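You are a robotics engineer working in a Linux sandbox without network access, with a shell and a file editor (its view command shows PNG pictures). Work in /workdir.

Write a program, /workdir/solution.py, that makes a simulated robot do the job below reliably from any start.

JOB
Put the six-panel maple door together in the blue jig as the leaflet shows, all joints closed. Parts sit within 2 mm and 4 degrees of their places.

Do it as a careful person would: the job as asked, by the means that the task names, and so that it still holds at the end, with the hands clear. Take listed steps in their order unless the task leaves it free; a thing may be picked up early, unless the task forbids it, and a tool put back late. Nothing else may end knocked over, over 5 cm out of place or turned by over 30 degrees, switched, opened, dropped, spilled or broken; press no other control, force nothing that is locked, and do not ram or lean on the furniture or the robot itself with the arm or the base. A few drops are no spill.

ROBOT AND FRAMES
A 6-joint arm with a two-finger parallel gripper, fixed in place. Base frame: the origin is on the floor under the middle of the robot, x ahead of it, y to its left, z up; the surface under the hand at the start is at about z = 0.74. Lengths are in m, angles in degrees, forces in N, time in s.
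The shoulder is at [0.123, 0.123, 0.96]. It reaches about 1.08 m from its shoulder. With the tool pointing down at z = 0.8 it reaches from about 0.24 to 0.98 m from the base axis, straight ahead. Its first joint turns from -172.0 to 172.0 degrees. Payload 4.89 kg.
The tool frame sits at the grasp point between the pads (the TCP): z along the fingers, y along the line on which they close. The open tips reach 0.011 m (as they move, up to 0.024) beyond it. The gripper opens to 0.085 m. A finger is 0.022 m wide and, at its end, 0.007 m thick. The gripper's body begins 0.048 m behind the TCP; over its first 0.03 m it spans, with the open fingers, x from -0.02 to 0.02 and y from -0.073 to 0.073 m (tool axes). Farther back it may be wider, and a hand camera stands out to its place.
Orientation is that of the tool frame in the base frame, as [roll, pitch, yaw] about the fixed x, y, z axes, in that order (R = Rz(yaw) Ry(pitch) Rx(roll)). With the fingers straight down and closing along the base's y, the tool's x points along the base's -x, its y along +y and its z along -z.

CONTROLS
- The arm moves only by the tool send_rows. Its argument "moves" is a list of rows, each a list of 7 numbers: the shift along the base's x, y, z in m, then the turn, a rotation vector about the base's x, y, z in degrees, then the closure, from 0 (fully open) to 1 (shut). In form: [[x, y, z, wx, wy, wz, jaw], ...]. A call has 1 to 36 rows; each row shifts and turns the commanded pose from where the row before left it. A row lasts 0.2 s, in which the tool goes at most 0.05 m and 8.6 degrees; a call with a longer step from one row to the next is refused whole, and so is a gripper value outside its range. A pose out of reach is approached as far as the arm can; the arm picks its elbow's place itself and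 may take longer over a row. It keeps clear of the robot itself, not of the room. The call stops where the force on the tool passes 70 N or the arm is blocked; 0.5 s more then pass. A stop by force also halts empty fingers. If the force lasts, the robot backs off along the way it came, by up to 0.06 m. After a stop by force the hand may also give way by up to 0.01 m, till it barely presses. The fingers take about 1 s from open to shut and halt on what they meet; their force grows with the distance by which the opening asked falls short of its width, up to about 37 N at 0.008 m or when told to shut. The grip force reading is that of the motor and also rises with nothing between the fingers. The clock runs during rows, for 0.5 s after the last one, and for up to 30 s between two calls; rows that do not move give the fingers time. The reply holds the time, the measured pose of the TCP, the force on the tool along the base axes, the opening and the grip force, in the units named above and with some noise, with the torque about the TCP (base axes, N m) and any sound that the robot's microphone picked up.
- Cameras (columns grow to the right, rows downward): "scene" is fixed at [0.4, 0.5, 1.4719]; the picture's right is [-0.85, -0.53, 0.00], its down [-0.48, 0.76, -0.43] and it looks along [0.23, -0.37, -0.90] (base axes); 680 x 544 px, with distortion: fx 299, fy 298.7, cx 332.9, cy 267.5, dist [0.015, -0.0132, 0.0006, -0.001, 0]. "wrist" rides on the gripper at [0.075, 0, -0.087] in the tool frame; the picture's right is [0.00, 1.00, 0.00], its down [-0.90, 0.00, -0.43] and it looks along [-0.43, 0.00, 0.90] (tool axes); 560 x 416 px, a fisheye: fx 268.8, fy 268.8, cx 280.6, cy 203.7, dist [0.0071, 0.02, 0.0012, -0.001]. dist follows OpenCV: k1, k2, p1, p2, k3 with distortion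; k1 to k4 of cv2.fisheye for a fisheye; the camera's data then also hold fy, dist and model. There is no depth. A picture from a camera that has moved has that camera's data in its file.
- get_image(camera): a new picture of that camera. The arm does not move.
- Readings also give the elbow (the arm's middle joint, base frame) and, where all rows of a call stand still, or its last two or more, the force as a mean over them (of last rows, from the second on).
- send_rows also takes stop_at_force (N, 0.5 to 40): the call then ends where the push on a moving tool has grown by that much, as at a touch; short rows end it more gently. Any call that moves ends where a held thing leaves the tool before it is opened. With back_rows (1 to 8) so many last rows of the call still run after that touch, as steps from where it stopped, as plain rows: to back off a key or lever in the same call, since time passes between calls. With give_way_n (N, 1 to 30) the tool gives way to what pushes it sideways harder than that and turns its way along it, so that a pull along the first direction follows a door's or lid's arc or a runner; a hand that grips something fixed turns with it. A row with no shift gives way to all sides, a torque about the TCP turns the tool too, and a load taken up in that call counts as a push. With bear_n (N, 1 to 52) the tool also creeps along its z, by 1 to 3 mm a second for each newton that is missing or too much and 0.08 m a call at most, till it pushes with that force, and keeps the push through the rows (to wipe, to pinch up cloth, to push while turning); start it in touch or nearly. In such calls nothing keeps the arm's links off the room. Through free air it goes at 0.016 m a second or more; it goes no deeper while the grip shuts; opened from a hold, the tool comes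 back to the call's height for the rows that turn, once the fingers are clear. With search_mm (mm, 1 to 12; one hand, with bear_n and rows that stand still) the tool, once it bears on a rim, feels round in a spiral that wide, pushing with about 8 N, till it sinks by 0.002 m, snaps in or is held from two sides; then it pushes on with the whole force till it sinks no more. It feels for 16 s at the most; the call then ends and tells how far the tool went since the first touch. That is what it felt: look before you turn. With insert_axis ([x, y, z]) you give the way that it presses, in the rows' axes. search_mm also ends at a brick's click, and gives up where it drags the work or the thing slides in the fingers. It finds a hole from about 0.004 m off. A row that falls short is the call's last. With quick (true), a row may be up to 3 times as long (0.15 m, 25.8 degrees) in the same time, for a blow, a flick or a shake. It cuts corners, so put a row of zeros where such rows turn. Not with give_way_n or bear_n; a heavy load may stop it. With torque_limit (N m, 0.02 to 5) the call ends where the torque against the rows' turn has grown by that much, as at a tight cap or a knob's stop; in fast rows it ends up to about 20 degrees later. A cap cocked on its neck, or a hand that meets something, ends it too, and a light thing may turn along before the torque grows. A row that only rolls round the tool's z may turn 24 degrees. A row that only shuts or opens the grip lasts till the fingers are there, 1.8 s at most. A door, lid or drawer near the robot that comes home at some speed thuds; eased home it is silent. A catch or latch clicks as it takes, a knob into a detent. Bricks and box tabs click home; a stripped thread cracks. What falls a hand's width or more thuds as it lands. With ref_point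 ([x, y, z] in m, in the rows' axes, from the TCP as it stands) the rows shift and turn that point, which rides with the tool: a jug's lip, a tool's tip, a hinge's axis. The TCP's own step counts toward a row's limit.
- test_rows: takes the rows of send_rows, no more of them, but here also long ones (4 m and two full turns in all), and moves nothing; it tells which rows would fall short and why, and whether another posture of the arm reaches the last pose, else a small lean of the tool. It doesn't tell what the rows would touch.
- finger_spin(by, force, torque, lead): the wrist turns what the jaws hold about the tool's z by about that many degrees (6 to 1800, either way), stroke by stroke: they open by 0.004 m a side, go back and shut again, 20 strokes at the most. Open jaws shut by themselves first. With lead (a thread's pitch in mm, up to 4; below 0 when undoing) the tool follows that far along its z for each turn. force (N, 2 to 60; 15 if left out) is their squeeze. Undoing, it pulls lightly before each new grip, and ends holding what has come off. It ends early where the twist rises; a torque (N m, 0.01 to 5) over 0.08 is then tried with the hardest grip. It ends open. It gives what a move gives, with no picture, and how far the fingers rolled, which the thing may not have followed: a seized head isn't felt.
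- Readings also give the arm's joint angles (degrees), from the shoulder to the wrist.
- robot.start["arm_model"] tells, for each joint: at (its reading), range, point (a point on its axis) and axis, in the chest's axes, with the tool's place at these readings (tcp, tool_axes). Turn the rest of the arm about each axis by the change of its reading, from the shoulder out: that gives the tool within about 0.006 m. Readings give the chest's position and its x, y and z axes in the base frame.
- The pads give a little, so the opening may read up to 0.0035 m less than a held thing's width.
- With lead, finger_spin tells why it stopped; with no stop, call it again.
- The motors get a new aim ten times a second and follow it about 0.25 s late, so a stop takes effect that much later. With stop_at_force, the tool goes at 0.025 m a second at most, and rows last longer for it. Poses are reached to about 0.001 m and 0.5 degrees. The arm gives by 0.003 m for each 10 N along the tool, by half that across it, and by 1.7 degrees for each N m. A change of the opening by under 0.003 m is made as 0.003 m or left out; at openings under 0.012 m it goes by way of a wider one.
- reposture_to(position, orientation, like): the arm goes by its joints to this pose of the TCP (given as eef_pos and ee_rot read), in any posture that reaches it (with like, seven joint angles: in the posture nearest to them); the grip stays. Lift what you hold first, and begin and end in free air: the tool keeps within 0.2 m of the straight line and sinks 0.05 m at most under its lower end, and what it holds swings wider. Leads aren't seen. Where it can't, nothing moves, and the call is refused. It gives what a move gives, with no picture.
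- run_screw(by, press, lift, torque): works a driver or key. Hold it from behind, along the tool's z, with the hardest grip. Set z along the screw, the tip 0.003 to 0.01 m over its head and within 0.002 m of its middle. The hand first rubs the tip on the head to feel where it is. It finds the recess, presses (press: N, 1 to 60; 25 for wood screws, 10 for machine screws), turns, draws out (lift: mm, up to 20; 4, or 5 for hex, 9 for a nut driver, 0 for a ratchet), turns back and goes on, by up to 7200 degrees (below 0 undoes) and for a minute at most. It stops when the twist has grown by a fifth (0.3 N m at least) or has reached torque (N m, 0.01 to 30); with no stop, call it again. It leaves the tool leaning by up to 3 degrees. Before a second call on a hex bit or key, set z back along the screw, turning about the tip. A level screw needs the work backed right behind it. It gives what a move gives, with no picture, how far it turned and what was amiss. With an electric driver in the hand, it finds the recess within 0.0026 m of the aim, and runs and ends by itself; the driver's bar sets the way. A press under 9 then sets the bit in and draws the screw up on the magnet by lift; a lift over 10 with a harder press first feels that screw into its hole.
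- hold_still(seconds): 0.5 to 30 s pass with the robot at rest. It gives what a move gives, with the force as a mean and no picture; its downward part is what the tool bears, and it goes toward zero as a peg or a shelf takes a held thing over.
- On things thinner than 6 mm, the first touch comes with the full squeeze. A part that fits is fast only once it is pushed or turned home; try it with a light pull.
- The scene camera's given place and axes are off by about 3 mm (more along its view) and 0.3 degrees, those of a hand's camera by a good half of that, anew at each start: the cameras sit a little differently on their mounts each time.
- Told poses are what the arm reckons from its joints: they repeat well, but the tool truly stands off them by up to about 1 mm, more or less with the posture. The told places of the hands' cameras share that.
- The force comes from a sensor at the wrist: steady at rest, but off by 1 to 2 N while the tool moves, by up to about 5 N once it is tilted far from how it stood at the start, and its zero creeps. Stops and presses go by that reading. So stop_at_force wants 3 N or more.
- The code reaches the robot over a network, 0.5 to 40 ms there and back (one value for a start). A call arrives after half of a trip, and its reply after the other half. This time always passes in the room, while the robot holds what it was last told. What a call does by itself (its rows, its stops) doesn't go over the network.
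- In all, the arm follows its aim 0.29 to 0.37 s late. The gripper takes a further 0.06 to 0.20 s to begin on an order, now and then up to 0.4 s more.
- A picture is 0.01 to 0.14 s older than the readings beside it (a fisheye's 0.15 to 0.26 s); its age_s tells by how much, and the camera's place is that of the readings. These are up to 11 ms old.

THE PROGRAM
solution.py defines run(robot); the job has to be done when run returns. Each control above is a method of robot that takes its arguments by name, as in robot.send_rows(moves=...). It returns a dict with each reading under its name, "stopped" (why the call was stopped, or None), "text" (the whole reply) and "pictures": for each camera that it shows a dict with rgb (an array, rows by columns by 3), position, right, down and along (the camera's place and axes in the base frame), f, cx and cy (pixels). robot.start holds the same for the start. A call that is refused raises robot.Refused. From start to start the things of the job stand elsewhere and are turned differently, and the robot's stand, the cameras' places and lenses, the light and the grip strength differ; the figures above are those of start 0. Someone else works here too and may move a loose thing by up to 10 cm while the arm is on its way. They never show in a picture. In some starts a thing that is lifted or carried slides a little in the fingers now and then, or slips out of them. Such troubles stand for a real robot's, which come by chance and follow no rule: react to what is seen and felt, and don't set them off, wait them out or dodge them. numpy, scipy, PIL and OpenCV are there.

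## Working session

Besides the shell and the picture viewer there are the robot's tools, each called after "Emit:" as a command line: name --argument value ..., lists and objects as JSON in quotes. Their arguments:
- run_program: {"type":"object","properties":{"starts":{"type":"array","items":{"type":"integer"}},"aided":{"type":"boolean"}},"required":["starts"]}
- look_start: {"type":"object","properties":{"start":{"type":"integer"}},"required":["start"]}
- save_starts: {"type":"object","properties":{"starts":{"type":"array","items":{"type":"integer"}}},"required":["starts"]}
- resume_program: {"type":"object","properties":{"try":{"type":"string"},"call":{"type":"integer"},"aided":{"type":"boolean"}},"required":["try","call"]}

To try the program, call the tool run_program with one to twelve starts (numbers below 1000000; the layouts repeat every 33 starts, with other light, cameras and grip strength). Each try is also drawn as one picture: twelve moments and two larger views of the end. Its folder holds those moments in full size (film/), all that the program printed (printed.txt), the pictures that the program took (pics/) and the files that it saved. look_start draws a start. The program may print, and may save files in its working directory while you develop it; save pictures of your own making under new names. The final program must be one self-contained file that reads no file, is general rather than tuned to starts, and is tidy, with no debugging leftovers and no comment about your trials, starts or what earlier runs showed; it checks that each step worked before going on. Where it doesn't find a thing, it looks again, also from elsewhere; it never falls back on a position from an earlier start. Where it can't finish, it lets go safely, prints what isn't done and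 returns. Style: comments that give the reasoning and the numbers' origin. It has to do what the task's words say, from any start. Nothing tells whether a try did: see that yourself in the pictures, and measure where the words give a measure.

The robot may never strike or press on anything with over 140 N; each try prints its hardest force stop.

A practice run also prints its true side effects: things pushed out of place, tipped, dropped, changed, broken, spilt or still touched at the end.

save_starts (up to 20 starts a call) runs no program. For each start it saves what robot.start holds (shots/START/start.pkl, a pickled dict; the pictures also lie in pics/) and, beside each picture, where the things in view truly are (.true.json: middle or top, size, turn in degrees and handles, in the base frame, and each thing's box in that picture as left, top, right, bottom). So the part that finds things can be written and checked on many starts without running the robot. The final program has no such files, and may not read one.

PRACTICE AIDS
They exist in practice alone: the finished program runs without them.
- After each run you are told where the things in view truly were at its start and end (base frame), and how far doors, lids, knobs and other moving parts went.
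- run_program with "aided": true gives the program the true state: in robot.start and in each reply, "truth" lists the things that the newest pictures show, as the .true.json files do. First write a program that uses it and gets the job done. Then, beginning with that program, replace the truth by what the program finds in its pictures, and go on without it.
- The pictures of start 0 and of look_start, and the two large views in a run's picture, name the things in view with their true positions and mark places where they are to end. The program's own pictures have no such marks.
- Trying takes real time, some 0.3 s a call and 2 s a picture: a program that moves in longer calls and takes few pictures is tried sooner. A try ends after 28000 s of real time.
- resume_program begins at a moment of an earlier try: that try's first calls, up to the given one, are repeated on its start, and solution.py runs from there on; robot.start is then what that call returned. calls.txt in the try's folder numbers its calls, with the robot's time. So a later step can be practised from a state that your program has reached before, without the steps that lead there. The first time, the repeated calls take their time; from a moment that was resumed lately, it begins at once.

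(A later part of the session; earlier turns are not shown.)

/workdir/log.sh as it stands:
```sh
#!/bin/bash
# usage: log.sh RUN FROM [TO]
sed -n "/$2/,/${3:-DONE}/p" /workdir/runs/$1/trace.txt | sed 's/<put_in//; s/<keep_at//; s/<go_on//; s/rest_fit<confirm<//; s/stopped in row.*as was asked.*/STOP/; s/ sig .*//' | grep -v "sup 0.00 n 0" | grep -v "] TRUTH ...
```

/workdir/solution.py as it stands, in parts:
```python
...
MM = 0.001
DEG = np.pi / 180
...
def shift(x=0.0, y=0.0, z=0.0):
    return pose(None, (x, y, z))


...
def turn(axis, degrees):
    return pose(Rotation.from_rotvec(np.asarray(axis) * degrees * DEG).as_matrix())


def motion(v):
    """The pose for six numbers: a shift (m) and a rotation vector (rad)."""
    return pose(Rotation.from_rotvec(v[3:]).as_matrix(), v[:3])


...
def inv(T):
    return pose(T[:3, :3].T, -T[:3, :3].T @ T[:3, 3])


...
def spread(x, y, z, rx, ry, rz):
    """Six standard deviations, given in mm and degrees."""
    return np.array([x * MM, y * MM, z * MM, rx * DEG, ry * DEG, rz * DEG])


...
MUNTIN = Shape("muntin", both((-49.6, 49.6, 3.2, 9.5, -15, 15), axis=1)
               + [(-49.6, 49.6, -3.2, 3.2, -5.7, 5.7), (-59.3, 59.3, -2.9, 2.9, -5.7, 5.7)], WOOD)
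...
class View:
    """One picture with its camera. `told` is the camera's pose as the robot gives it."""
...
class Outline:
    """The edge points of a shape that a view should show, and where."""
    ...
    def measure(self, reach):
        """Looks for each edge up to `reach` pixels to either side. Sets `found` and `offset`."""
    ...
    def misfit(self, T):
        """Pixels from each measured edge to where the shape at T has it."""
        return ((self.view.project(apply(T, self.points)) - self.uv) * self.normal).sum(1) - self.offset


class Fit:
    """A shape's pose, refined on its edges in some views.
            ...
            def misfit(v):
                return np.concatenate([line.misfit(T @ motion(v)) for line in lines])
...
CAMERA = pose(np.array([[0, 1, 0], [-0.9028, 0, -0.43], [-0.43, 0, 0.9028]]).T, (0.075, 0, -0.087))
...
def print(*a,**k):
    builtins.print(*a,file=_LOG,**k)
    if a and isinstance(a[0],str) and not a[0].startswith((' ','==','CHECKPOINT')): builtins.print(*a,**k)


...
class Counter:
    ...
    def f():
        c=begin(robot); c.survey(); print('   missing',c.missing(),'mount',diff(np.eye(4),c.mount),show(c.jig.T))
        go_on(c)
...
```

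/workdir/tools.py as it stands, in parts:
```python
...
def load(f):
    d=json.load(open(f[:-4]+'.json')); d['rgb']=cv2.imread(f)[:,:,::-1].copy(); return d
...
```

```bash
cd /workdir && ./log.sh 021_start1 "CHECKPOINT c2" "CHECKPOINT c3" | cut -c1-170 | sed -n '8,45p'; ./log.sh 021_start1 "CHECKPOINT c3" "CHECKPOINT c4" | cut -c1-170 | sed -n '6,26p'; grep -A0 "TEXT" runs/021_start1/trace.txt | cut -c400-900;  grep -E "\[(538|540|541|542|543)\] TRUTH" runs/021_start5/trace.txt | cut -c1-200
```

```text
   [91] pick err [-0.3 -0.1 -0.6] F [ 0.5 -1.2 -0.8] Tq [ 0.07 -0.02  0.2 ] w 44.8  
   [92] carry<pick<go_o err [-0.1  0.1 -0.4] part [415.6  45.7  69.5] F [ 0.1 -1.4 -1.9] Tq [ 0.09 -0.06  0.2 ] w 44.8  
   [94] carry<insert<go err [ 0.3 -0.2 -0.5] part [-72.1  -0.4 168.6] F [ 1.2 -0.9 -0.8] Tq [ 0.05  0.06 -0.18] w 44.8  
   [95] held truth-mine (door) [-1.1 -1.5 -1.6] 90.0 0
   [95] fit check_hold<insert<keep_ middle rail [ 0.51 -0.75  0.29][ 1.14  0.09 -0.09] sup 0.85 n 60
   [95] fit target<insert<g stile [-0.   -0.33  0.02][ 0.02 -0.04 -0.03] sup 0.95 n 340
   [96] aim_with<insert err [0.1 0.5 0. ] part [-72.3  -0.1 166.1] F [ 1.1 -1.  -0.9] Tq [ 0.05  0.06 -0.16] w 44.8  
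   [97] go<lower<insert err [-0.2  0.5 -0.1] part [-72.6  -0.1 164. ] F [ 1.3 -1.  -0.8] Tq [ 0.08  0.06 -0.16] w 44.8  
   [98] go<way_round<lower<insert err [ 0.1  0.1 -0.1] part [-72.3  -0.5 159.5] F [ 1.2 -1.2 -0.8] Tq [ 0.    0.06 -0.17] w 44.8  
   [99] go<way_round<lower<insert err [ 0.1 -0.  -0.2] part [-72.3  -0.6 157.4] F [ 1.  -1.  -0.7] Tq [ 0.08  0.04 -0.15] w 44.8  
   [100] go<way_round<lower<insert err [-0.  -0.2 -0.6] part [-72.4  -0.8 155. ] F [ 1.1 -1.1 -0.8] Tq [ 0.12  0.05 -0.18] w 44.8  
   [101] go<lower<insert err [ 0.2 -0.2 -0.1] part [-72.2  -0.8 154. ] F [ 1.2 -1.1 -0.8] Tq [ 0.07  0.08 -0.18] w 44.8  
   [102] go<way_round<lower<insert err [-0.2 -0.  -0.3] part [-72.6  -0.6 149.3] F [ 1.3 -1.  -0.7] Tq [ 0.06  0.09 -0.19] w 44.8  
   [103] go<way_round<lower<insert err [-0.1 -0.2 -0.6] part [-72.5  -0.8 147. ] F [ 1.2 -0.9 -0.8] Tq [ 0.11  0.08 -0.19] w 44.8  
   [104] go<way_round<lower<insert err [-0.2 -0.2  0.1] part [-72.6  -0.8 145.7] F [ 1.4 -1.  -0.4] Tq [ 0.13  0.12 -0.21] w 44.8  
   [105] go<lower<insert err [-0.1 -0.   1. ] part [-72.5  -0.6 141.1] F [ 1.5 -0.8  2. ] Tq [ 0.06  0.09 -0.17] w 44.8  
   [106] go<lower<insert err [-0.1 -0.1  8. ] part [-72.5  -0.7 141.1] F [ 1.6 -1.   1.5] Tq [ 0.09  0.08 -0.18] w 44.8 STOP
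   [107] carry<insert<go err [-0.1 -0.1 -1.2] part [-72.6  -0.8 167.9] F [ 1.2 -0.9 -1.1] Tq [ 0.04  0.08 -0.2 ] w 44.8  
   [108] held truth-mine (door) [-0.6 -0.3 -4.9] 90.0 1
   [108] OFF middle rail [0.791, 0.077, 0.904] 90.0 1 [ 0. -1. -5.]
   [108] fit check_hold<insert<keep_ middle rail [ 0.1  -0.53  0.35][-2.14 -0.06 -0.03] sup 0.41 n 46
   [108] fit target<insert<g stile [ 0.    0.07 -0.03][ 0.04 -0.02  0.03] sup 0.96 n 337
   [109] aim_with<insert err [ 0.1  0.8 -0.7] part [-72.3   0.4 165.3] F [ 1.2 -0.9 -0.6] Tq [ 0.05  0.09 -0.22] w 44.8  
   [110] aim_with<insert err [ 1.   0.5 -0.9] part [-71.5  -1.1 165.1] F [ 1.1 -0.8 -0.7] Tq [ 0.07  0.05 -0.17] w 44.8  
   [111] aim_with<insert err [ 0.4  0.8 -0.9] part [-72.8  -0.7 165.1] F [ 1.2 -1.  -0.6] Tq [ 0.07  0.06 -0.19] w 44.8  
   [112] go<lower<insert err [0.4 1.  0.6] part [-72.8  -0.5 164.6] F [ 1.3 -0.7  1.6] Tq [ 0.03  0.06 -0.18] w 44.8  
   [113] go<way_round<lower<insert err [0.5 1.1 4.8] part [-72.7  -0.5 164.4] F [ 1.8  0.1 10.6] Tq [ 0.06  0.11 -0.23] w 44.8 STOP
   [114] carry<insert<go err [ 0.2 -0.2 -0.4] part [-72.5  -0.7 168.7] F [ 1.4 -0.8 -0.8] Tq [ 0.02  0.09 -0.23] w 44.8  
   [115] held truth-mine (door) [ 0.4 -0.7 -4.6] 90.0 1
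   [115] OFF middle rail [0.791, 0.078, 0.905] 90.0 1 [ 1.  0. -5.]
   [115] fit check_hold<insert<keep_ middle rail [-0.02 -0.23  0.79][-0.49  0.02  0.01] sup 0.76 n 58
   [115] fit target<insert<g stile [-0.    0.33 -0.04][ 0.03 -0.    0.01] sup 0.94 n 335
   [116] aim_with<insert err [ 0.5 -0.4 -0.3] part [-71.9   1.  165.7] F [ 1.2 -1.2 -0.7] Tq [ 0.11  0.04 -0.17] w 44.8  
   [117] go<lower<insert err [ 0.3 -0.5 -0.6] part [-72.1   0.9 163.5] F [ 1.  -1.1 -0.6] Tq [ 0.08  0.02 -0.16] w 44.8  
   [118] go<way_round<lower<insert err [ 0.3 -0.4 -0.1] part [-72.1   1.1 159.4] F [ 1.1 -0.7 -0.5] Tq [ 0.16  0.04 -0.17] w 44.8  
   [119] go<way_round<lower<insert err [ 0.4 -0.3 -0.4] part [-72.1   1.1 157.2] F [ 1.  -0.3 -0.6] Tq [ 0.16  0.08 -0.21] w 44.8  
   [120] go<way_round<lower<insert err [ 0.4 -0.1 -0.6] part [-72.1   1.2 155. ] F [ 1.1 -0.4 -0.5] Tq [ 0.13  0.05 -0.18] w 44.8  
   [121] go<lower<insert err [ 0.3  0.  -0.3] part [-72.2   1.3 153.8] F [ 1.1 -0.4 -0.5] Tq [ 0.12  0.07 -0.19] w 44.8  
   [136] fit check<pick<pu middle rail [-0.18 -1.82  0.2 ][ 0.01 -0.01 -0.  ] sup 1.00 n 99
   [137] pick err [-0.7  0.5  0.3] F [ 0.2 -1.4 -0.4] Tq [0.11 0.02 0.21] w 62.4  
   [138] pick err [-0.7  0.5  0.5] F [ 0.4 -1.2 -0.4] Tq [0.05 0.12 0.15] w 44.8  
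   [139] TEXT clock: 242.3 | eef_pos: [0.6737, 0.5725, 0.8271] | ee_rot: [-180.0, -44.9, 87.7] | ft_force: [1.3, 0.3, -1.2] | mean force: [1.3, 0.35, -0.95] | torque: [0.
   [139] carry<pick<go_o err [-1.   0.5  0.6] part [443.3 115.5  69.4] F [ 0.3 -1.3 -0.9] Tq [ 0.08 -0.07  0.2 ] w 32.4 stopped in row 8: the held thing left the tool; th
the arm was stopped: stopped in row 8: the held thing left the tool; the commanded pose is now the measured one; trying again
   [142] pick err [ 0.4 -0.  -0. ] F [ 0.3  0.  -0.4] Tq [-0.02  0.02 -0.02] w 62.8  
   [144] fit check<pick<pu middle rail [ 0.89 -1.34 -0.65][ 0.01 -0.43 -0.  ] sup 1.00 n 101
   [145] pick err [0.2 0.  0.2] F [ 0.3 -1.3 -0.8] Tq [ 0.07 -0.03  0.18] w 62.4  
   [146] fit check<pick<pu middle rail [ 0.22 -1.55  0.2 ][ 0.01  0.01 -0.  ] sup 0.99 n 98
   [147] pick err [-0.2 -0.  -0.4] F [ 0.5 -1.5 -0.8] Tq [ 0.1  -0.02  0.18] w 62.4  
   [148] pick err [-0.2 -0.1 -0.4] F [ 0.4 -1.4 -0.7] Tq [ 0.08 -0.03  0.17] w 45.2  
   [149] carry<pick<go_o err [-0.1 -0.2 -0.2] part [443.6 123.4  69.5] F [ 0.4 -1.3 -1.7] Tq [ 0.05 -0.04  0.15] w 45.2  
   [151] carry<insert<go err [-0.4 -0.1 -0. ] part [ 72.2  -0.2 169.1] F [ 1.4 -0.9 -0.8] Tq [ 0.07  0.11 -0.22] w 45.2  
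   [152] held truth-mine (door) [-0.4 -1.  -2. ] 91.0 0
   [152] fit check_hold<insert<keep_ middle rail [ 0.52 -1.04  0.21][ 0.5  -0.18 -0.23] sup 0.88 n 65
   [152] fit target<insert<g stile [ 0.11 -0.26  0.11][-0.18 -0.05  0.01] sup 0.98 n 334
   [153] aim_with<insert err [0.2 0.  0.1] part [ 73.   -0.4 166.2] F [ 1.3 -0.9 -0.9] Tq [ 0.09  0.07 -0.19] w 45.2  
   [154] go<lower<insert err [ 0.2 -0.2 -0.3] part [ 73.   -0.6 163.9] F [ 1.  -0.9 -0.7] Tq [ 0.02  0.04 -0.16] w 45.2  
   [155] go<way_round<lower<insert err [ 0.1 -0.2 -0.4] part [ 72.9  -0.6 159.3] F [ 1.5 -1.2 -0.9] Tq [ 0.09  0.12 -0.23] w 45.2  
   [156] go<way_round<lower<insert err [ 0.2 -0.4 -0.4] part [ 72.9  -0.8 157.3] F [ 1.4 -1.  -0.8] Tq [ 0.06  0.1  -0.21] w 45.2  
 [-0.0, 0.0001, 0.96] | chest axes: [[1.0, 0.0, 0.0], [0.0, 1.0, 0.0], [0.0, 0.0, 1.0]] | stopped in row 8: the held thing left the tool; the commanded pose is now the measured one
   [540] TRUTH [["maple stile", [0.79, 0.25, 0.774], 90.0, 0], ["maple stile", [0.587, 0.24, 0.762], -82.0, 180], ["end rail", [0.79, 0.468, 0.877], -90.0, 180], ["middle rail", [0.79, 0.323, 0.877], 
   [542] TRUTH [["maple stile", [0.79, 0.25, 0.774], 90.0, 0], ["maple stile", [0.587, 0.24, 0.762], -82.0, 180], ["end rail", [0.79, 0.468, 0.877], -90.0, 180], ["middle rail", [0.79, 0.323, 0.877], 
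```

```bash
cd /workdir && ./log.sh 021_start1 "CHECKPOINT c8" "FAILED" | cut -c1-170 | head -32; ./log.sh 021_start4 "CHECKPOINT c8" "FAILED" | grep -v way_round | cut -c1-170 | head -42;  grep proud runs/021_start*/trace.txt | grep -E "end rail" | cut -c1-150
```

```text
CHECKPOINT c8 call 325 clock 562.5
== muntin
   [326] pick err [ 0.2 -0.7  0.4] F [ 1.5 -0.6 -0.3] Tq [ 0.05  0.14 -0.2 ] w 36.8  
   [328] fit check<pick<pu muntin [-0.77 -1.    0.12][0.   0.   0.02] sup 0.67 n 120
   [328] fit check<pick<pu muntin [-0.77  0.5   0.12][0.   0.   0.02] sup 0.67 n 120
   [329] pick err [-0.4 -0.3  0.2] F [ 0.9  0.1 -0.1] Tq [-0.06  0.09 -0.03] w 36.8  
   [330] OFF maple muntin [0.902, -0.321, 0.755] 129.0 0 [-38. -37.  -1.]
   [330] fit check<pick<pu muntin [0.02 2.37 0.  ][-0.    0.   -0.58] sup 0.00 n 3
   [330] fit check<pick<pu muntin [-0.    0.09  0.  ][ 0.   -0.    0.53] sup 0.00 n 5
a muntin is not where it was; trying again
   [333] pick err [0.1 0.1 0.2] F [ 0.8  0.2 -0.4] Tq [-0.06  0.1  -0.05] w 36.8  
   [335] fit check<pick<pu muntin [ 1.86 -0.18 -0.2 ][0.   0.   0.04] sup 0.42 n 114
   [335] fit check<pick<pu muntin [ 0.36 -0.18 -0.2 ][0.   0.   0.04] sup 0.42 n 114
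a muntin is not where it was; trying again
   [338] pick err [-0.   0.7  0.4] F [ 0.7 -0.2 -0.5] Tq [-0.02  0.06 -0.04] w 36.8  
   [341] fit check<pick<pu muntin [ 0.74  0.16 -0.34][ 0.    0.   -0.08] sup 0.42 n 112
   [341] fit check<pick<pu muntin [ 0.74  0.16 -0.34][ 0.    0.   -0.08] sup 0.42 n 112
a muntin is not where it was; trying again
   [344] pick err [0.6 0.5 0.2] F [ 1.  -0.  -0.2] Tq [-0.03  0.1  -0.05] w 36.8  
   [346] fit check<pick<pu muntin [ 0.52  0.12 -0.28][ 0.    0.   -0.05] sup 0.33 n 111
   [346] fit check<pick<pu muntin [ 0.52  0.12 -0.28][ 0.    0.   -0.05] sup 0.33 n 111
a muntin is not where it was; trying again
   [349] pick err [ 0.6 -0.   0.4] F [ 0.7 -0.1 -0.3] Tq [-0.02  0.08 -0.05] w 36.8  
   [351] fit check<pick<pu muntin [ 0.73 -0.35 -0.28][ 0.    0.   -0.07] sup 0.33 n 112
   [351] fit check<pick<pu muntin [ 0.73 -0.35 -0.28][ 0.    0.   -0.07] sup 0.33 n 112
a muntin is not where it was; trying again
   [354] pick err [-0.1  0.1  0.4] F [ 0.9 -0.1 -0.3] Tq [ 0.01  0.1  -0.04] w 36.8  
   [357] fit check<pick<pu muntin [ 0.54 -0.29 -0.31][-0.   -0.   -0.11] sup 0.33 n 112
   [357] fit check<pick<pu muntin [ 0.54 -0.29 -0.31][-0.   -0.   -0.11] sup 0.33 n 112
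a muntin is not where it was; trying again
   [361] pick err [ 0.7  0.4 -0.4] F [ 0.6  0.3 -0.2] Tq [-0.07  0.1  -0.04] w 36.8  
   [363] fit check<pick<pu muntin [ 0.71 -0.04 -0.28][-0.   -0.   -0.08] sup 0.42 n 112
CHECKPOINT c8 call 259 clock 472.7
== muntin
   [260] pick err [-0.3 -0.1 -0.6] F [ 0.3 -0.6  0.3] Tq [-0.01  0.01 -0.07] w 36.7  
   [262] fit check<pick<pu muntin [ 0.02 -0.46 -0.24][-0.    0.    0.11] sup 0.67 n 121
   [262] fit check<pick<pu muntin [ 0.02 -0.46 -0.24][-0.    0.    0.11] sup 0.67 n 121
   [263] pick err [ 0.2  0.2 -0.6] F [-0.5  0.  -0.2] Tq [-0.06 -0.09  0.01] w 36.7  
   [264] fit check<pick<pu muntin [-0.26  0.21 -0.18][-0.  -0.   0.1] sup 0.54 n 120
   [264] fit check<pick<pu muntin [ 1.23  0.21 -0.17][-0.  -0.   0.1] sup 0.54 n 120
a muntin is not where it was; trying again
   [268] pick err [-0.2  0.5  0.2] F [-1.  -0.3 -0.5] Tq [ 0.04 -0.11 -0.01] w 36.7  
   [271] fit check<pick<pu muntin [-0.1  -0.27 -0.24][-0.    0.   -0.18] sup 0.67 n 123
   [271] fit check<pick<pu muntin [-0.1  -0.27 -0.24][-0.    0.   -0.18] sup 0.67 n 123
   [272] pick err [ 0.5 -0.6  0.1] F [-0.7 -0.1 -0.2] Tq [-0.02 -0.08  0.  ] w 36.7  
   [273] fit check<pick<pu muntin [-0.06 -0.22 -0.04][-0.   -0.   -0.01] sup 0.67 n 122
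   [273] fit check<pick<pu muntin [-0.06 -0.22 -0.04][-0.   -0.   -0.01] sup 0.67 n 122
   [274] pick err [ 0.9 -0.4 -0.3] F [0.  0.1 0.3] Tq [-0.02 -0.02  0.01] w 36.7  
   [275] pick err [ 0.9 -0.4 -0.2] F [0.  0.1 0.4] Tq [0.02 0.02 0.01] w 18.7  
   [276] carry<pick<go_o err [ 0.4 -0.4 -0.1] part [-303.8 -181.7   75.5] F [-0.6  0.4 -0.3] Tq [-0.03 -0.1  -0.01] w 18.7  
   [278] carry<insert<go err [ 0.5 -0.5 -0.1] part [-143.9   -0.7  263.9] F [-0.5 -0.3 -0.1] Tq [-0.01 -0.08  0.  ] w 18.7  
   [279] held truth-mine (door) [-0.9 -0.  -0.7] -90.0 0
   [279] fit check_hold<insert<keep_ muntin [-0.11  0.22 -0.09][-0.18 -0.07  0.04] sup 0.60 n 95
   [279] fit target<insert<g end rail [-1.23  0.02  0.04][0.02 0.03 0.02] sup 0.94 n 53
   [280] aim_with<insert err [ 0.  -0.8 -0.2] part [-145.    -1.1  260.9] F [-0.4 -0.1 -0.3] Tq [-0.   -0.05  0.01] w 18.7  
   [281] aim_with<insert err [ 0.5  0.1 -0.5] part [-144.4    0.4  260.6] F [-0.2  0.  -0.4] Tq [-0.   -0.01 -0.01] w 18.7  
   [282] aim_with<insert err [-0.1  0.3  0.3] part [-145.4    0.1  261.4] F [-0.2  0.1 -0.5] Tq [-0.02 -0.01  0.01] w 18.7  
   [283] go<lower<insert err [0.  0.2 0.3] part [-145.3    0.   259.4] F [-0.2  0.1 -0.4] Tq [-0.03 -0.04  0.01] w 18.7  
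   [287] go<lower<insert err [ 0.1 -0.3 -0.1] part [-145.3   -0.5  235. ] F [-0.5  0.2 -0.2] Tq [-0.04 -0.04  0.02] w 18.7  
   [291] go<lower<insert err [ 0.1 -0.4 -0.2] part [-145.3   -0.6  225.6] F [0.  0.1 0. ] Tq [ 0.02 -0.01 -0.  ] w 18.7  
   [295] go<lower<insert err [ 0.3 -0.4  0.1] part [-145.1   -0.6  148.7] F [-0.5  0.4 -0.3] Tq [-0.01 -0.09  0.03] w 18.7  
   [299] go<lower<insert err [ 0.3 -0.2 -0.2] part [-145.1   -0.4  139.1] F [-0.9 -0.1 -0.3] Tq [ 0.03 -0.14  0.01] w 18.7  
   [300] go<lower<insert err [ 0.3 -0.4  4.3] part [-145.2   -0.6  136.7] F [-0.9  0.3  0.7] Tq [-0.02 -0.2   0.03] w 18.7 STOP
   [301] let_go<insert err [ 0.1 -0.  -0. ] part [-145.1   -0.6  136.7] F [-0.9  0.2  0.2] Tq [-0.03 -0.11  0.02] w 32.8  
   [302] let_go<insert<g err [ 0.1 -0.  -0.1] F [-0.6  0.  -0.6] Tq [ 0.01 -0.08 -0.01] w 32.8  
   ends None
the muntin is not in its place; trying again
   ends None
the muntin is not in its place; trying again
   ends None
the muntin is not in its place; trying again
   ends None
the muntin is not in its place; trying again
   ends None
runs/021_start1/trace.txt:   [84] fit proud<inspect<put_in<keep_at<g end rail [ 0.48 -0.01  1.27][0.01 0.04 0.01] sup 0.97 n 53 sig [0.4 0.4 0.3][0.2 
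runs/021_start1/trace.txt:   [194] fit proud<inspect<put_in<keep_at<g end rail [0.41 0.1  0.47][-0.01  0.03  0.02] sup 0.41 n 37 sig [0.6 0.4 0.3][0.2
runs/021_start1/trace.txt:   [194] fit proud<inspect<put_in<keep_at<g end rail [0.43 0.1  0.47][-0.01  0.03  0.02] sup 0.41 n 37 sig [0.6 0.4 0.3][0.2
runs/021_start1/trace.txt:   [196] fit proud<inspect<put_in<keep_at<g end rail [0.32 0.05 0.83][ 0.01 -0.12  0.01] sup 0.47 n 38 sig [0.7 0.4 0.4][0.2
runs/021_start1/trace.txt:   [196] fit proud<inspect<put_in<keep_at<g end rail [ 0.3   0.03 -0.64][ 0.01 -0.1   0.01] sup 0.47 n 38 sig [0.7 0.4 0.4][
runs/021_start1/trace.txt:   [198] fit proud<inspect<put_in<keep_at<g end rail [0.34 0.12 0.38][-0.02  0.04  0.01] sup 0.47 n 39 sig [0.6 0.4 0.3][0.2
runs/021_start1/trace.txt:   [198] fit proud<inspect<put_in<keep_at<g end rail [0.36 0.12 0.38][-0.02  0.03  0.01] sup 0.47 n 39 sig [0.6 0.4 0.3][0.2
runs/021_start1/trace.txt:   [200] fit proud<inspect<put_in<keep_at<g end rail [0.12 0.06 0.71][0.   0.07 0.  ] sup 0.41 n 34 sig [0.7 0.4 0.4][0.2 0.
runs/021_start1/trace.txt:   [200] fit proud<inspect<put_in<keep_at<g end rail [0.11 0.05 0.7 ][0.   0.06 0.  ] sup 0.41 n 34 sig [0.7 0.4 0.4][0.2 0.
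runs/021_start1/trace.txt:   [202] fit proud<inspect<put_in<keep_at<g end rail [ 0.6  -0.01  0.54][0.   0.06 0.03] sup 0.35 n 41 sig [0.6 0.4 0.3][0.2
runs/021_start1/trace.txt:   [202] fit proud<inspect<put_in<keep_at<g end rail [ 0.57 -0.01  0.54][0.   0.07 0.03] sup 0.35 n 41 sig [0.6 0.4 0.3][0.2
runs/021_start1/trace.txt:   [204] fit proud<inspect<put_in<keep_at<g end rail [-0.    0.03  0.81][ 0.01 -0.11  0.  ] sup 0.47 n 37 sig [0.7 0.4 0.4][
runs/021_start1/trace.txt:   [204] fit proud<inspect<put_in<keep_at<g end rail [0.07 0.04 0.8 ][ 0.  -0.1 -0. ] sup 0.47 n 37 sig [0.7 0.4 0.4][0.2 0.
runs/021_start1/trace.txt:   [206] fit proud<inspect<put_in<keep_at<g end rail [0.53 0.07 0.4 ][0.01 0.01 0.02] sup 0.35 n 41 sig [0.6 0.4 0.3][0.2 0.
runs/021_start1/trace.txt:   [206] fit proud<inspect<put_in<keep_at<g end rail [0.53 0.07 0.39][0.01 0.01 0.02] sup 0.29 n 40 sig [0.6 0.4 0.3][0.2 0.
runs/021_start1/trace.txt:   [208] fit proud<inspect<put_in<keep_at<g end rail [0.19 0.04 0.69][ 0.01 -0.12  0.01] sup 0.53 n 40 sig [0.7 0.4 0.4][0.2
runs/021_start2/trace.txt:   [133] fit proud<inspect<put_in<keep_at<g end rail [0.04 0.03 1.02][0.01 0.07 0.04] sup 1.00 n 54 sig [0.4 0.4 0.3][0.2 0.
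runs/021_start2/trace.txt:   [229] fit proud<inspect<put_in<keep_at<g end rail [ 0.7  -0.01 -1.1 ][-0.01  0.1   0.02] sup 0.41 n 41 sig [0.5 0.4 0.3][
runs/021_start2/trace.txt:   [229] fit proud<inspect<put_in<keep_at<g end rail [0.71 0.01 0.39][-0.02  0.1   0.02] sup 0.41 n 41 sig [0.5 0.4 0.3][0.2
runs/021_start2/trace.txt:   [231] fit proud<inspect<put_in<keep_at<g end rail [ 0.31 -0.05 -1.18][0.02 0.1  0.02] sup 0.53 n 40 sig [0.6 0.4 0.4][0.2
runs/021_start3/trace.txt:   [116] fit proud<inspect<put_in<keep_at<g end rail [0.15 0.11 0.59][0.01 0.08 0.01] sup 1.00 n 54 sig [0.4 0.4 0.3][0.2 0.
runs/021_start3/trace.txt:   [211] fit proud<inspect<put_in<keep_at<g end rail [ 0.21  0.08 -0.57][-0.02 -0.16  0.01] sup 0.35 n 37 sig [0.5 0.4 0.3][
runs/021_start3/trace.txt:   [211] fit proud<inspect<put_in<keep_at<g end rail [ 0.21  0.08 -0.57][-0.02 -0.18  0.01] sup 0.35 n 38 sig [0.5 0.4 0.3][
runs/021_start3/trace.txt:   [213] fit proud<inspect<put_in<keep_at<g end rail [ 0.24  0.01 -0.69][ 0.01 -0.13  0.02] sup 0.35 n 42 sig [0.6 0.4 0.4][
runs/021_start3/trace.txt:   [213] fit proud<inspect<put_in<keep_at<g end rail [0.2  0.03 0.79][ 0.   -0.13  0.01] sup 0.35 n 42 sig [0.6 0.4 0.4][0.2
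runs/021_start3/trace.txt:   [215] fit proud<inspect<put_in<keep_at<g end rail [ 0.06  0.08 -0.59][-0.   -0.04  0.02] sup 0.41 n 38 sig [0.5 0.4 0.3][
runs/021_start3/trace.txt:   [215] fit proud<inspect<put_in<keep_at<g end rail [ 0.05  0.08 -0.59][-0.   -0.05  0.02] sup 0.41 n 38 sig [0.5 0.4 0.3][
runs/021_start3/trace.txt:   [217] fit proud<inspect<put_in<keep_at<g end rail [ 0.2   0.02 -0.1 ][0.01 0.39 0.01] sup 0.47 n 38 sig [0.6 0.4 0.4][0.2
runs/021_start3/trace.txt:   [217] fit proud<inspect<put_in<keep_at<g end rail [ 0.2   0.02 -0.1 ][0.01 0.39 0.01] sup 0.53 n 39 sig [0.6 0.4 0.4][0.2
runs/021_start4/trace.txt:   [84] fit proud<inspect<put_in<keep_at<g end rail [0.12 0.21 0.22][ 0.07 -0.27  0.  ] sup 1.00 n 54 sig [0.5 0.4 0.3][0.2 
runs/021_start4/trace.txt:   [164] fit proud<inspect<put_in<keep_at<g end rail [ 0.01  0.06 -1.09][-0.   -0.2  -0.01] sup 0.76 n 46 sig [0.5 0.4 0.3][
runs/021_start5/trace.txt:   [92] fit proud<inspect<put_in<keep_at<g end rail [0.14 0.15 0.44][0.02 0.   0.02] sup 1.00 n 54 sig [0.5 0.4 0.3][0.2 0.3
runs/021_start5/trace.txt:   [195] fit proud<inspect<put_in<keep_at<g end rail [ 0.32  0.04 -0.24][ 0.01 -0.09  0.01] sup 0.47 n 37 sig [0.5 0.4 0.3][
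runs/021_start5/trace.txt:   [195] fit proud<inspect<put_in<keep_at<g end rail [ 0.3   0.04 -0.24][ 0.01 -0.1   0.01] sup 0.41 n 36 sig [0.5 0.4 0.3][
runs/021_start5/trace.txt:   [197] fit proud<inspect<put_in<keep_at<g end rail [ 0.41  0.06 -0.01][ 0.01 -0.09  0.03] sup 0.35 n 37 sig [0.7 0.4 0.4][
runs/021_start5/trace.txt:   [197] fit proud<inspect<put_in<keep_at<g end rail [ 0.41  0.06 -0.01][ 0.01 -0.1   0.03] sup 0.35 n 37 sig [0.7 0.4 0.4][
runs/021_start5/trace.txt:   [199] fit proud<inspect<put_in<keep_at<g end rail [ 0.04  0.03 -0.51][0.   0.01 0.01] sup 0.53 n 36 sig [0.6 0.4 0.3][0.2
runs/021_start6/trace.txt:   [85] fit proud<inspect<put_in<keep_at<g end rail [-0.14  0.19  1.25][0.05 0.01 0.01] sup 1.00 n 54 sig [0.4 0.4 0.3][0.2 
runs/021_start6/trace.txt:   [165] fit proud<inspect<put_in<keep_at<g end rail [ 0.07  0.06 -0.14][-0.02 -0.21 -0.01] sup 0.59 n 42 sig [0.5 0.4 0.3][
```

```bash
cd /workdir && sed -n '330,337p' runs/021_start1/calls.txt | cut -c1-150; ls runs/021_start1/pics | sed -n '1,6p'; ls runs/021_start1/pics | wc -l; ls runs/021_start1/*.png | tr '\n' ' '; cat lib.py mont.py; ./log.sh 021_start1 "CHECKPOINT c6" "CHECKPOINT c7" | cut -c1-150 | sed -n '9,52p'
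```

```text
330 572.9 s get_image
331 576.1 s send_rows
332 576.1 s get_image
333 578.3 s send_rows
334 582.0 s send_rows
335 582.0 s get_image
336 585.8 s send_rows
337 585.9 s get_image
000_scene.json
000_scene.png
000_wrist.json
000_wrist.png
002_wrist.json
002_wrist.png
156
runs/021_start1/film.png runs/021_start1/z041_check_hold.png runs/021_start1/z052_proud.png runs/021_start1/z068_check_hold.png runs/021_start1/z084_proud.png runs/021_start1/z095_check_hold.png runs/021_start1/z108_check_hold.png runs/021_start1/z115_check_hold.png runs/021_start1/z130_proud.png runs/021_start1/z152_check_hold.png runs/021_start1/z167_proud.png runs/021_start1/z179_check_hold.png runs/021_start1/z194_proud.png runs/021_start1/z196_proud.png runs/021_start1/z198_proud.png runs/021_start1/z200_proud.png runs/021_start1/z202_proud.png runs/021_start1/z204_proud.png runs/021_start1/z206_proud.png runs/021_start1/z208_proud.png runs/021_start1/z219_check_hold.png runs/021_start1/z238_proud.png runs/021_start1/z250_check_hold.png runs/021_start1/z288_proud.png runs/021_start1/z300_check_hold.png runs/021_start1/z325_proud.png import glob,sys,json,os,time,pickle
exec(''.join(open(p).read() for p in sorted(glob.glob('/workdir/src/[a-y]_*.py'))))
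from tools import load
np.set_printoptions(precision=3,suppress=True,linewidth=160)
class Fake:
    def __init__(s,n=0): s.start=pickle.load(open(f'/workdir/shots/{n}/start.pkl','rb'))
import sys,cv2,numpy as np
def mont(files,cols,out,scale=1.0,label=True):
    ims=[cv2.imread(f) for f in files]
    h=max(i.shape[0] for i in ims);w=max(i.shape[1] for i in ims)
    rows=(len(ims)+cols-1)//cols
    M=np.zeros((rows*h,cols*w,3),np.uint8)
    for k,i in enumerate(ims):
        if label: cv2.putText(i,files[k][-40:],(5,15),0,0.5,(0,255,255),1)
        M[(k//cols)*h:(k//cols)*h+i.shape[0],(k%cols)*w:(k%cols)*w+i.shape[1]]=i
    if scale!=1: M=cv2.resize(M,None,fx=scale,fy=scale,interpolation=cv2.INTER_CUBIC if scale>1 else cv2.INTER_AREA)
    cv2.imwrite(out,M)
if __name__=='__main__':
    mont(sys.argv[4:],int(sys.argv[2]),sys.argv[1],float(sys.argv[3]))
   [247] carry<pick<go_o err [-0.5  0.4  0.1] part [-379.9   57.4  110.2] F [ 0.9  0.2 -0.5] Tq [ 0.05  0.07 -0.02] w 5.6  
   [249] carry<insert<go err [-0.7 -0.  -0. ] part [ -0.4   0.3 290.8] F [ 0.9  0.1 -0.5] Tq [-0.03  0.11 -0.01] w 5.6  
   [250] held truth-mine (door) [-3.9 -0.2 -3.8] -90.0 5
   [250] OFF door panel [0.79, 0.146, 1.028] -90.0 5 [ 0. -4. -4.]
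   [250] fit check_hold<insert<keep_ panel [-0.4   0.01 -0.02][0.15 0.1  0.4 ] sup 0.86 n 49
   [250] fit target<insert<g middle rail [-0.   -0.18  0.01][-0.03  0.01 -0.01] sup 0.81 n 54
   [251] aim_with<insert err [-0.7  0.7 -0.1] part [ -0.5   1.2 287.7] F [ 0.9  0.  -0.4] Tq [-0.01  0.1  -0.01] w 5.6  
   [252] aim_with<insert err [-0.7  0.2 -0.3] part [  0.1  -0.4 287.5] F [ 0.8  0.3 -0.4] Tq [-0.05  0.07 -0.02] w 5.6  
   [253] go<lower<insert err [-0.7  0.3 -0.4] part [  0.1  -0.3 285.4] F [ 0.7  0.5 -0.5] Tq [-0.04  0.06 -0.02] w 5.6  
   [254] go<way_round<lower<insert err [-0.6  0.6  0.2] part [  0.1  -0.  281.5] F [1.1 0.2 0.4] Tq [-0.01  0.15 -0.01] w 5.6  
   [255] go<way_round<lower<insert err [-0.6  0.6  2.2] part [  0.2  -0.3 281.5] F [1.2 0.2 3.6] Tq [-0.02  0.31 -0.02] w 5.6  
   [256] lower<insert err [-0.5  0.5  0. ] part [  0.6  -0.3 284.4] F [ 1.1  0.2 -0.8] Tq [-0.02  0.13 -0.01] w 5.6  
   [257] lower<insert err [-0.1  0.1  0.1] part [  1.6  -0.7 284.5] F [ 0.8  0.4 -0.5] Tq [-0.05  0.08 -0.01] w 5.6  
   [258] go<way_round<lower<insert err [-0.2  0.5  0.1] part [  1.4  -0.4 281.5] F [1.2 0.2 0.5] Tq [-0.04  0.15 -0.  ] w 5.6  
   [259] go<way_round<lower<insert err [-0.   0.5  2. ] part [  1.5  -0.4 281.3] F [1.7 0.3 3.7] Tq [-0.06  0.21 -0.  ] w 5.6  
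   [260] lower<insert err [ 0.2  0.2 -0.2] part [  1.9  -0.6 284.2] F [ 1.2  0.6 -0.5] Tq [-0.08  0.15 -0.  ] w 5.6  
   [261] lower<insert err [-0.4  0.1 -0.2] part [  1.9  -0.7 284.2] F [ 1.2  0.7 -0.5] Tq [-0.1   0.15 -0.01] w 5.6  
   [262] go<way_round<lower<insert err [-0.4  0.4 -0.1] part [  1.9  -0.4 281.3] F [ 1.3  0.3 -0.2] Tq [-0.06  0.19 -0.01] w 5.6  
   [263] go<way_round<lower<insert err [-0.3  0.4  1.8] part [  1.8  -0.5 281.1] F [1.8 0.4 3.2] Tq [-0.07  0.22 -0.  ] w 5.6  
   [264] lower<insert err [-0.4  0.1 -0.2] part [  1.9  -0.7 284.2] F [ 0.8  0.1 -0.4] Tq [-0.01  0.1  -0.02] w 5.6  
   [265] lower<insert err [-1.   0.1 -0.2] part [  1.9  -0.7 284.2] F [ 0.8  0.2 -0.7] Tq [-0.03  0.1  -0.03] w 5.6  
   [266] go<way_round<lower<insert err [-0.2  0.1  0. ] part [  2.7  -0.7 281.4] F [ 1.2  0.5 -0.4] Tq [-0.05  0.19 -0.01] w 5.6  
   [267] go<way_round<lower<insert err [-0.   0.1  1.9] part [  2.7  -0.8 281.2] F [1.8 0.5 3.2] Tq [-0.06  0.23 -0.01] w 5.6  
   [268] lower<insert err [0.1 0.2 0. ] part [  3.   -0.6 284.4] F [ 1.   0.3 -0.4] Tq [-0.04  0.12 -0.02] w 5.6  
   [269] lower<insert err [-0.5  0.2 -0.1] part [  3.   -0.6 284.3] F [ 1.2  0.1 -0.3] Tq [-0.01  0.15 -0.02] w 5.6  
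   [270] go<way_round<lower<insert err [-0.6  0.1  0. ] part [  2.9  -0.7 281.4] F [1.1 0.1 0. ] Tq [ 0.02  0.13 -0.02] w 5.6  
   [271] go<way_round<lower<insert err [-0.5  0.1  1.9] part [  2.8  -0.8 281.2] F [1.6 0.1 3.3] Tq [ 0.04  0.23 -0.03] w 5.6  
   [272] lower<insert err [-0.7  0.1 -0.2] part [  2.8  -0.7 284.2] F [ 1.   0.1 -0.9] Tq [-0.01  0.12 -0.03] w 5.6  
   [273] lower<insert err [-0.3 -0.  -0.5] part [  3.8  -0.8 283.9] F [ 1.2 -0.1 -0.8] Tq [ 0.01  0.16 -0.02] w 5.6  
   [274] go<way_round<lower<insert err [-0.1 -0.1  0. ] part [  4.   -0.9 281.4] F [ 0.8  0.3 -0.6] Tq [-0.02  0.13 -0.02] w 5.6  
   [275] go<way_round<lower<insert err [-0.1 -0.  -0.2] part [  4.   -0.8 279.2] F [ 1.2  0.2 -0.4] Tq [-0.06  0.17 -0.01] w 5.6  
   [276] go<way_round<lower<insert err [-0.  -0.  -0.4] part [  4.1  -0.8 277. ] F [ 1.2  0.2 -0.5] Tq [-0.03  0.1  -0.02] w 5.6  
   [277] go<lower<insert err [-0.1 -0.   0.2] part [  4.   -0.8 262.1] F [ 1.1  0.3 -0.5] Tq [-0.09  0.08 -0.  ] w 5.6  
   [278] go<way_round<lower<insert err [-0.1  0.4 -0.4] part [  4.   -0.4 257. ] F [ 0.8  0.2 -0.2] Tq [-0.03  0.04 -0.02] w 5.6  
   [279] go<way_round<lower<insert err [-0.1  0.2 -0.6] part [  4.   -0.6 254.8] F [ 0.9  0.  -0.2] Tq [ 0.02  0.04 -0.02] w 5.6  
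   [280] go<way_round<lower<insert err [ 0.1  0.2 -0.4] part [  4.2  -0.6 253. ] F [ 1.1  0.2 -0.2] Tq [-0.05  0.1  -0.  ] w 5.6  
   [281] go<lower<insert err [-0.3 -0.1 -0.4] part [  4.1  -1.  101.7] F [3.1 0.3 0.3] Tq [-0.06 -0.11  0.01] w 5.6  
   [282] go<way_round<lower<insert err [-0.2 -0.1 -0.3] part [ 4.2 -1.  97.3] F [3.5 0.3 1. ] Tq [-0.02 -0.15  0.  ] w 5.6  
   [283] go<way_round<lower<insert err [-0.2 -0.  -0.7] part [ 4.2 -0.9 95.4] F [3.7 0.3 0.8] Tq [-0.07 -0.15 -0.01] w 5.6  
   [284] go<way_round<lower<insert err [-0.  -0.1 -0.8] part [ 4.3 -1.  95.3] F [3.4 0.4 0.6] Tq [-0.06 -0.05  0.  ] w 5.6  
   [285] let_go<insert err [-0.7 -0.  -0.8] part [ 3.2 -0.8 95. ] F [ 1.4  0.3 -0.1] Tq [-0.08  0.09  0.01] w 20.0  
   [286] let_go<insert<g err [-0.6  0.3 -0.8] F [ 1.   0.5 -0.4] Tq [-0.07  0.12 -0.01] w 20.0  
   [288] fit proud<inspect<g panel [-0.   -0.03  0.14][ 0.03 -0.2  -0.01] sup 0.92 n 46
   ends [-0.07  0.35]
```

```bash
cd /workdir && python3 mont.py view/a.png 2 0.6 runs/021_start1/z250_check_hold.png runs/021_start5/z445_check_hold.png runs/021_start5/z358_check_hold.png runs/021_start1/z108_check_hold.png runs/021_start1/z194_proud.png runs/021_start1/z041_check_hold.png
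```

```text
(no output)
```

View /workdir/view/a.png

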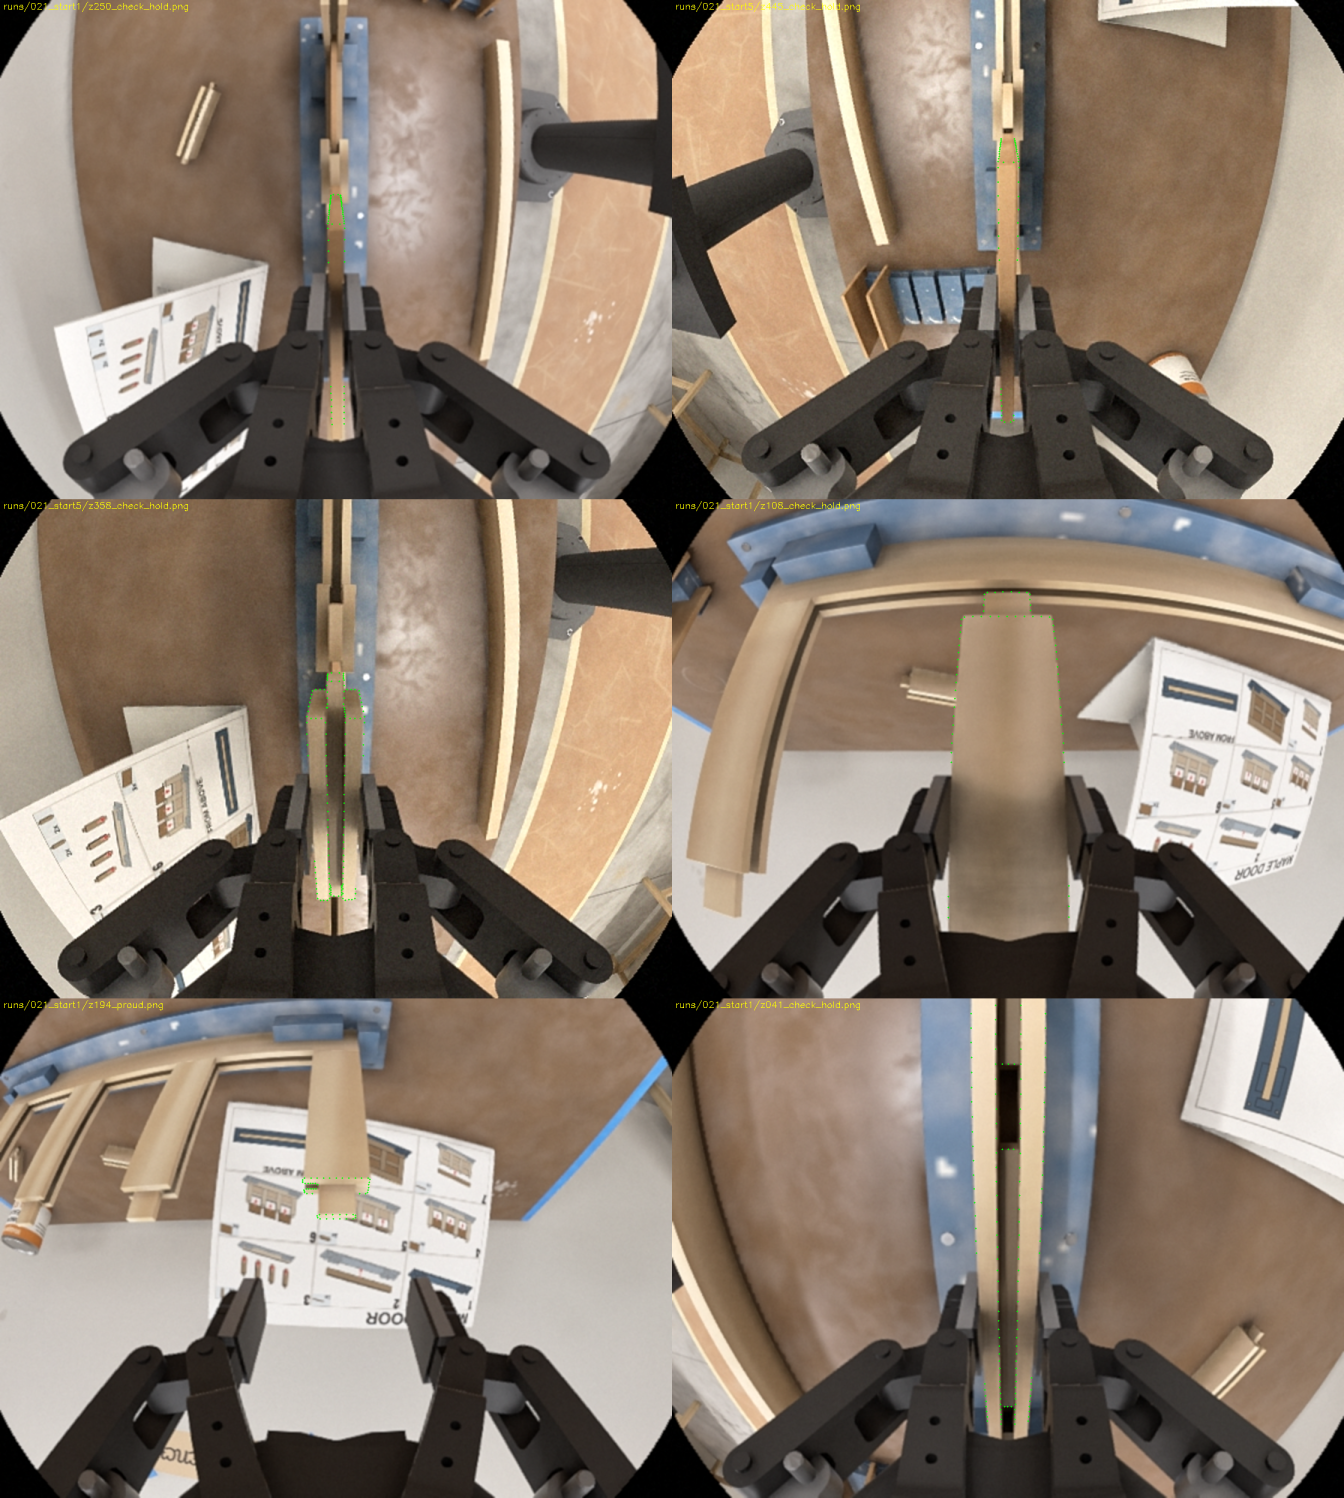

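```bash
cd /workdir && for s in 1 2 3 4 5 6; do stat -c '%y' runs/021_start$s/solution.py runs/021_start$s/trace.txt | cut -c12-19 | tr '\n' ' '; echo; done; cat tools.py | head -30; cat > t_mun.py <<'E'
from lib import *
import re
def getview(run,n,mount=None):
    v=View(load(f'runs/{run}/pics/{n:03d}_wrist.png'))
    if mount is not None: v.T=v.told@mount
    v.tool=v.told@inv(CAMERA); return v
def truth(run,n):
    for l in open(f'runs/{run}/trace.txt'):
        if f'[{n}] TRUTH' in l: return json.loads(l.split('TRUTH')[1])
def mount(run):
    l=[l for l in open(f'runs/{run}/trace.txt') if 'mount' in l][0]
    v=[float(x) for x in re.findall(r'-?\d+\.\d*',l.split('mount')[1])][:6]
    return motion(np.r_[np.array(v[:3])*MM,np.array(v[3:])*DEG])
if __name__=='__main__':
  ims=[]
  for run,n in (('021_start1',335),('021_start1',346),('021_start4',264),('021_start4',271)):
    v=getview(run,n,mount(run)); ts=[t for t in truth(run,n) if 'muntin' in t[0]]
    t=min(ts,key=lambda t:np.linalg.norm(t[1]-v.tool[:3,3]))
    T=shift(*t[1])@turn(Z,t[2]); f=Fit([v],MUNTIN,T,spread(2,2,.5,.05,.05,2),reach=4)
    o=Outline(v,MUNTIN,f.T); o.measure(2.5); r=o.misfit(f.T)
    S=4; im=cv2.resize(v.rgb.astype(np.uint8)[:,:,::-1],None,fx=S,fy=S,interpolation=cv2.INTER_CUBIC)
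    for p,ok,e in zip(o.uv,o.found,r): cv2.circle(im,tuple(int(round(x)) for x in (p+0.5)*S-0.5),1,(0,255,0) if ok and abs(e)<.9 else (0,0,255),-1)
    c=(o.uv.mean(0)*S).astype(int); ims.append(im[max(c[1]-450,0):][:900,c[0]-150:c[0]+150])
    print(f.support,np.round(r[o.direction==1],1),o.found[o.direction==1]*1)
  cv2.imwrite('view/a.png',np.hstack(ims))
E
python3 t_mun.py
```

```text
23:33:32 23:43:11 
23:33:32 23:47:48 
23:33:32 23:48:48 
23:33:46 23:42:00 
23:33:32 23:48:13 
23:33:50 23:46:16 
import json,cv2,numpy as np
def load(f):
    d=json.load(open(f[:-4]+'.json')); d['rgb']=cv2.imread(f)[:,:,::-1].copy(); return d
def proj(d,P):
    R=np.stack([d['right'],d['down'],d['along']],1); u,_,v=np.linalg.svd(R); R=u@v
    c=(np.asarray(P)-d['position'])@R
    if d['model']=='fisheye':
        r=np.hypot(c[...,0],c[...,1]); t=np.arctan2(r,c[...,2]); k=d['dist']
        td=t*(1+k[0]*t**2+k[1]*t**4+k[2]*t**6+k[3]*t**8); s=td/np.maximum(r,1e-9)
        return np.stack([d['cx']+d['f']*s*c[...,0],d['cy']+d['fy']*s*c[...,1]],-1)
    x,y=c[...,0]/c[...,2],c[...,1]/c[...,2]; r2=x*x+y*y;k=d['dist']; q=1+k[0]*r2+k[1]*r2**2+k[4]*r2**3
    return np.stack([d['cx']+d['f']*(x*q+2*k[2]*x*y+k[3]*(r2+2*x*x)),d['cy']+d['fy']*(y*q+k[2]*(r2+2*y*y)+2*k[3]*x*y)],-1)
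def ortho(d,c,yaw,L,W,res=0.0001,grid=0.01):
    a=np.radians(yaw); e1=np.array([np.cos(a),np.sin(a),0]); e2=np.array([np.sin(a),-np.cos(a),0])
    u=np.arange(-L/2,L/2,res); v=np.arange(-W/2,W/2,res)
    P=np.array(c)+u[None,:,None]*e1+v[:,None,None]*e2
    m=proj(d,P).astype(np.float32)
    im=cv2.remap(d['rgb'],m[...,0],m[...,1],cv2.INTER_CUBIC)[:,:,::-1].copy()
    if grid:
        for g in np.arange(-np.floor(L/2/grid),L/2/grid):
            x=int(round((g*grid+L/2)/res)); cv2.line(im,(x,0),(x,12),(0,255,0),1); cv2.putText(im,'%d'%round(g*grid*1000),(x+2,22),0,0.4,(0,255,0))
        for g in np.arange(-np.floor(W/2/grid),W/2/grid):
            y=int(round((g*grid+W/2)/res)); cv2.line(im,(0,y),(12,y),(0,255,0),1); cv2.putText(im,'%d'%round(g*grid*1000),(14,y+4),0,0.4,(0,255,0))
    return imTraceback (most recent call last):
  File "/workdir/t_mun.py", line 17, in <module>
    v=getview(run,n,mount(run)); ts=[t for t in truth(run,n) if 'muntin' in t[0]]
  File "/workdir/t_mun.py", line 4, in getview
    v=View(load(f'runs/{run}/pics/{n:03d}_wrist.png'))
           ~~~~^^^^^^^^^^^^^^^^^^^^^^^^^^^^^^^^^^^^^^
  File "/workdir/tools.py", line 3, in load
    d=json.load(open(f[:-4]+'.json')); d['rgb']=cv2.imread(f)[:,:,::-1].copy(); return d
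                ~~~~^^^^^^^^^^^^^^^^
FileNotFoundError: [Errno 2] No such file or directory: 'runs/021_start1/pics/335_wrist.json'
```

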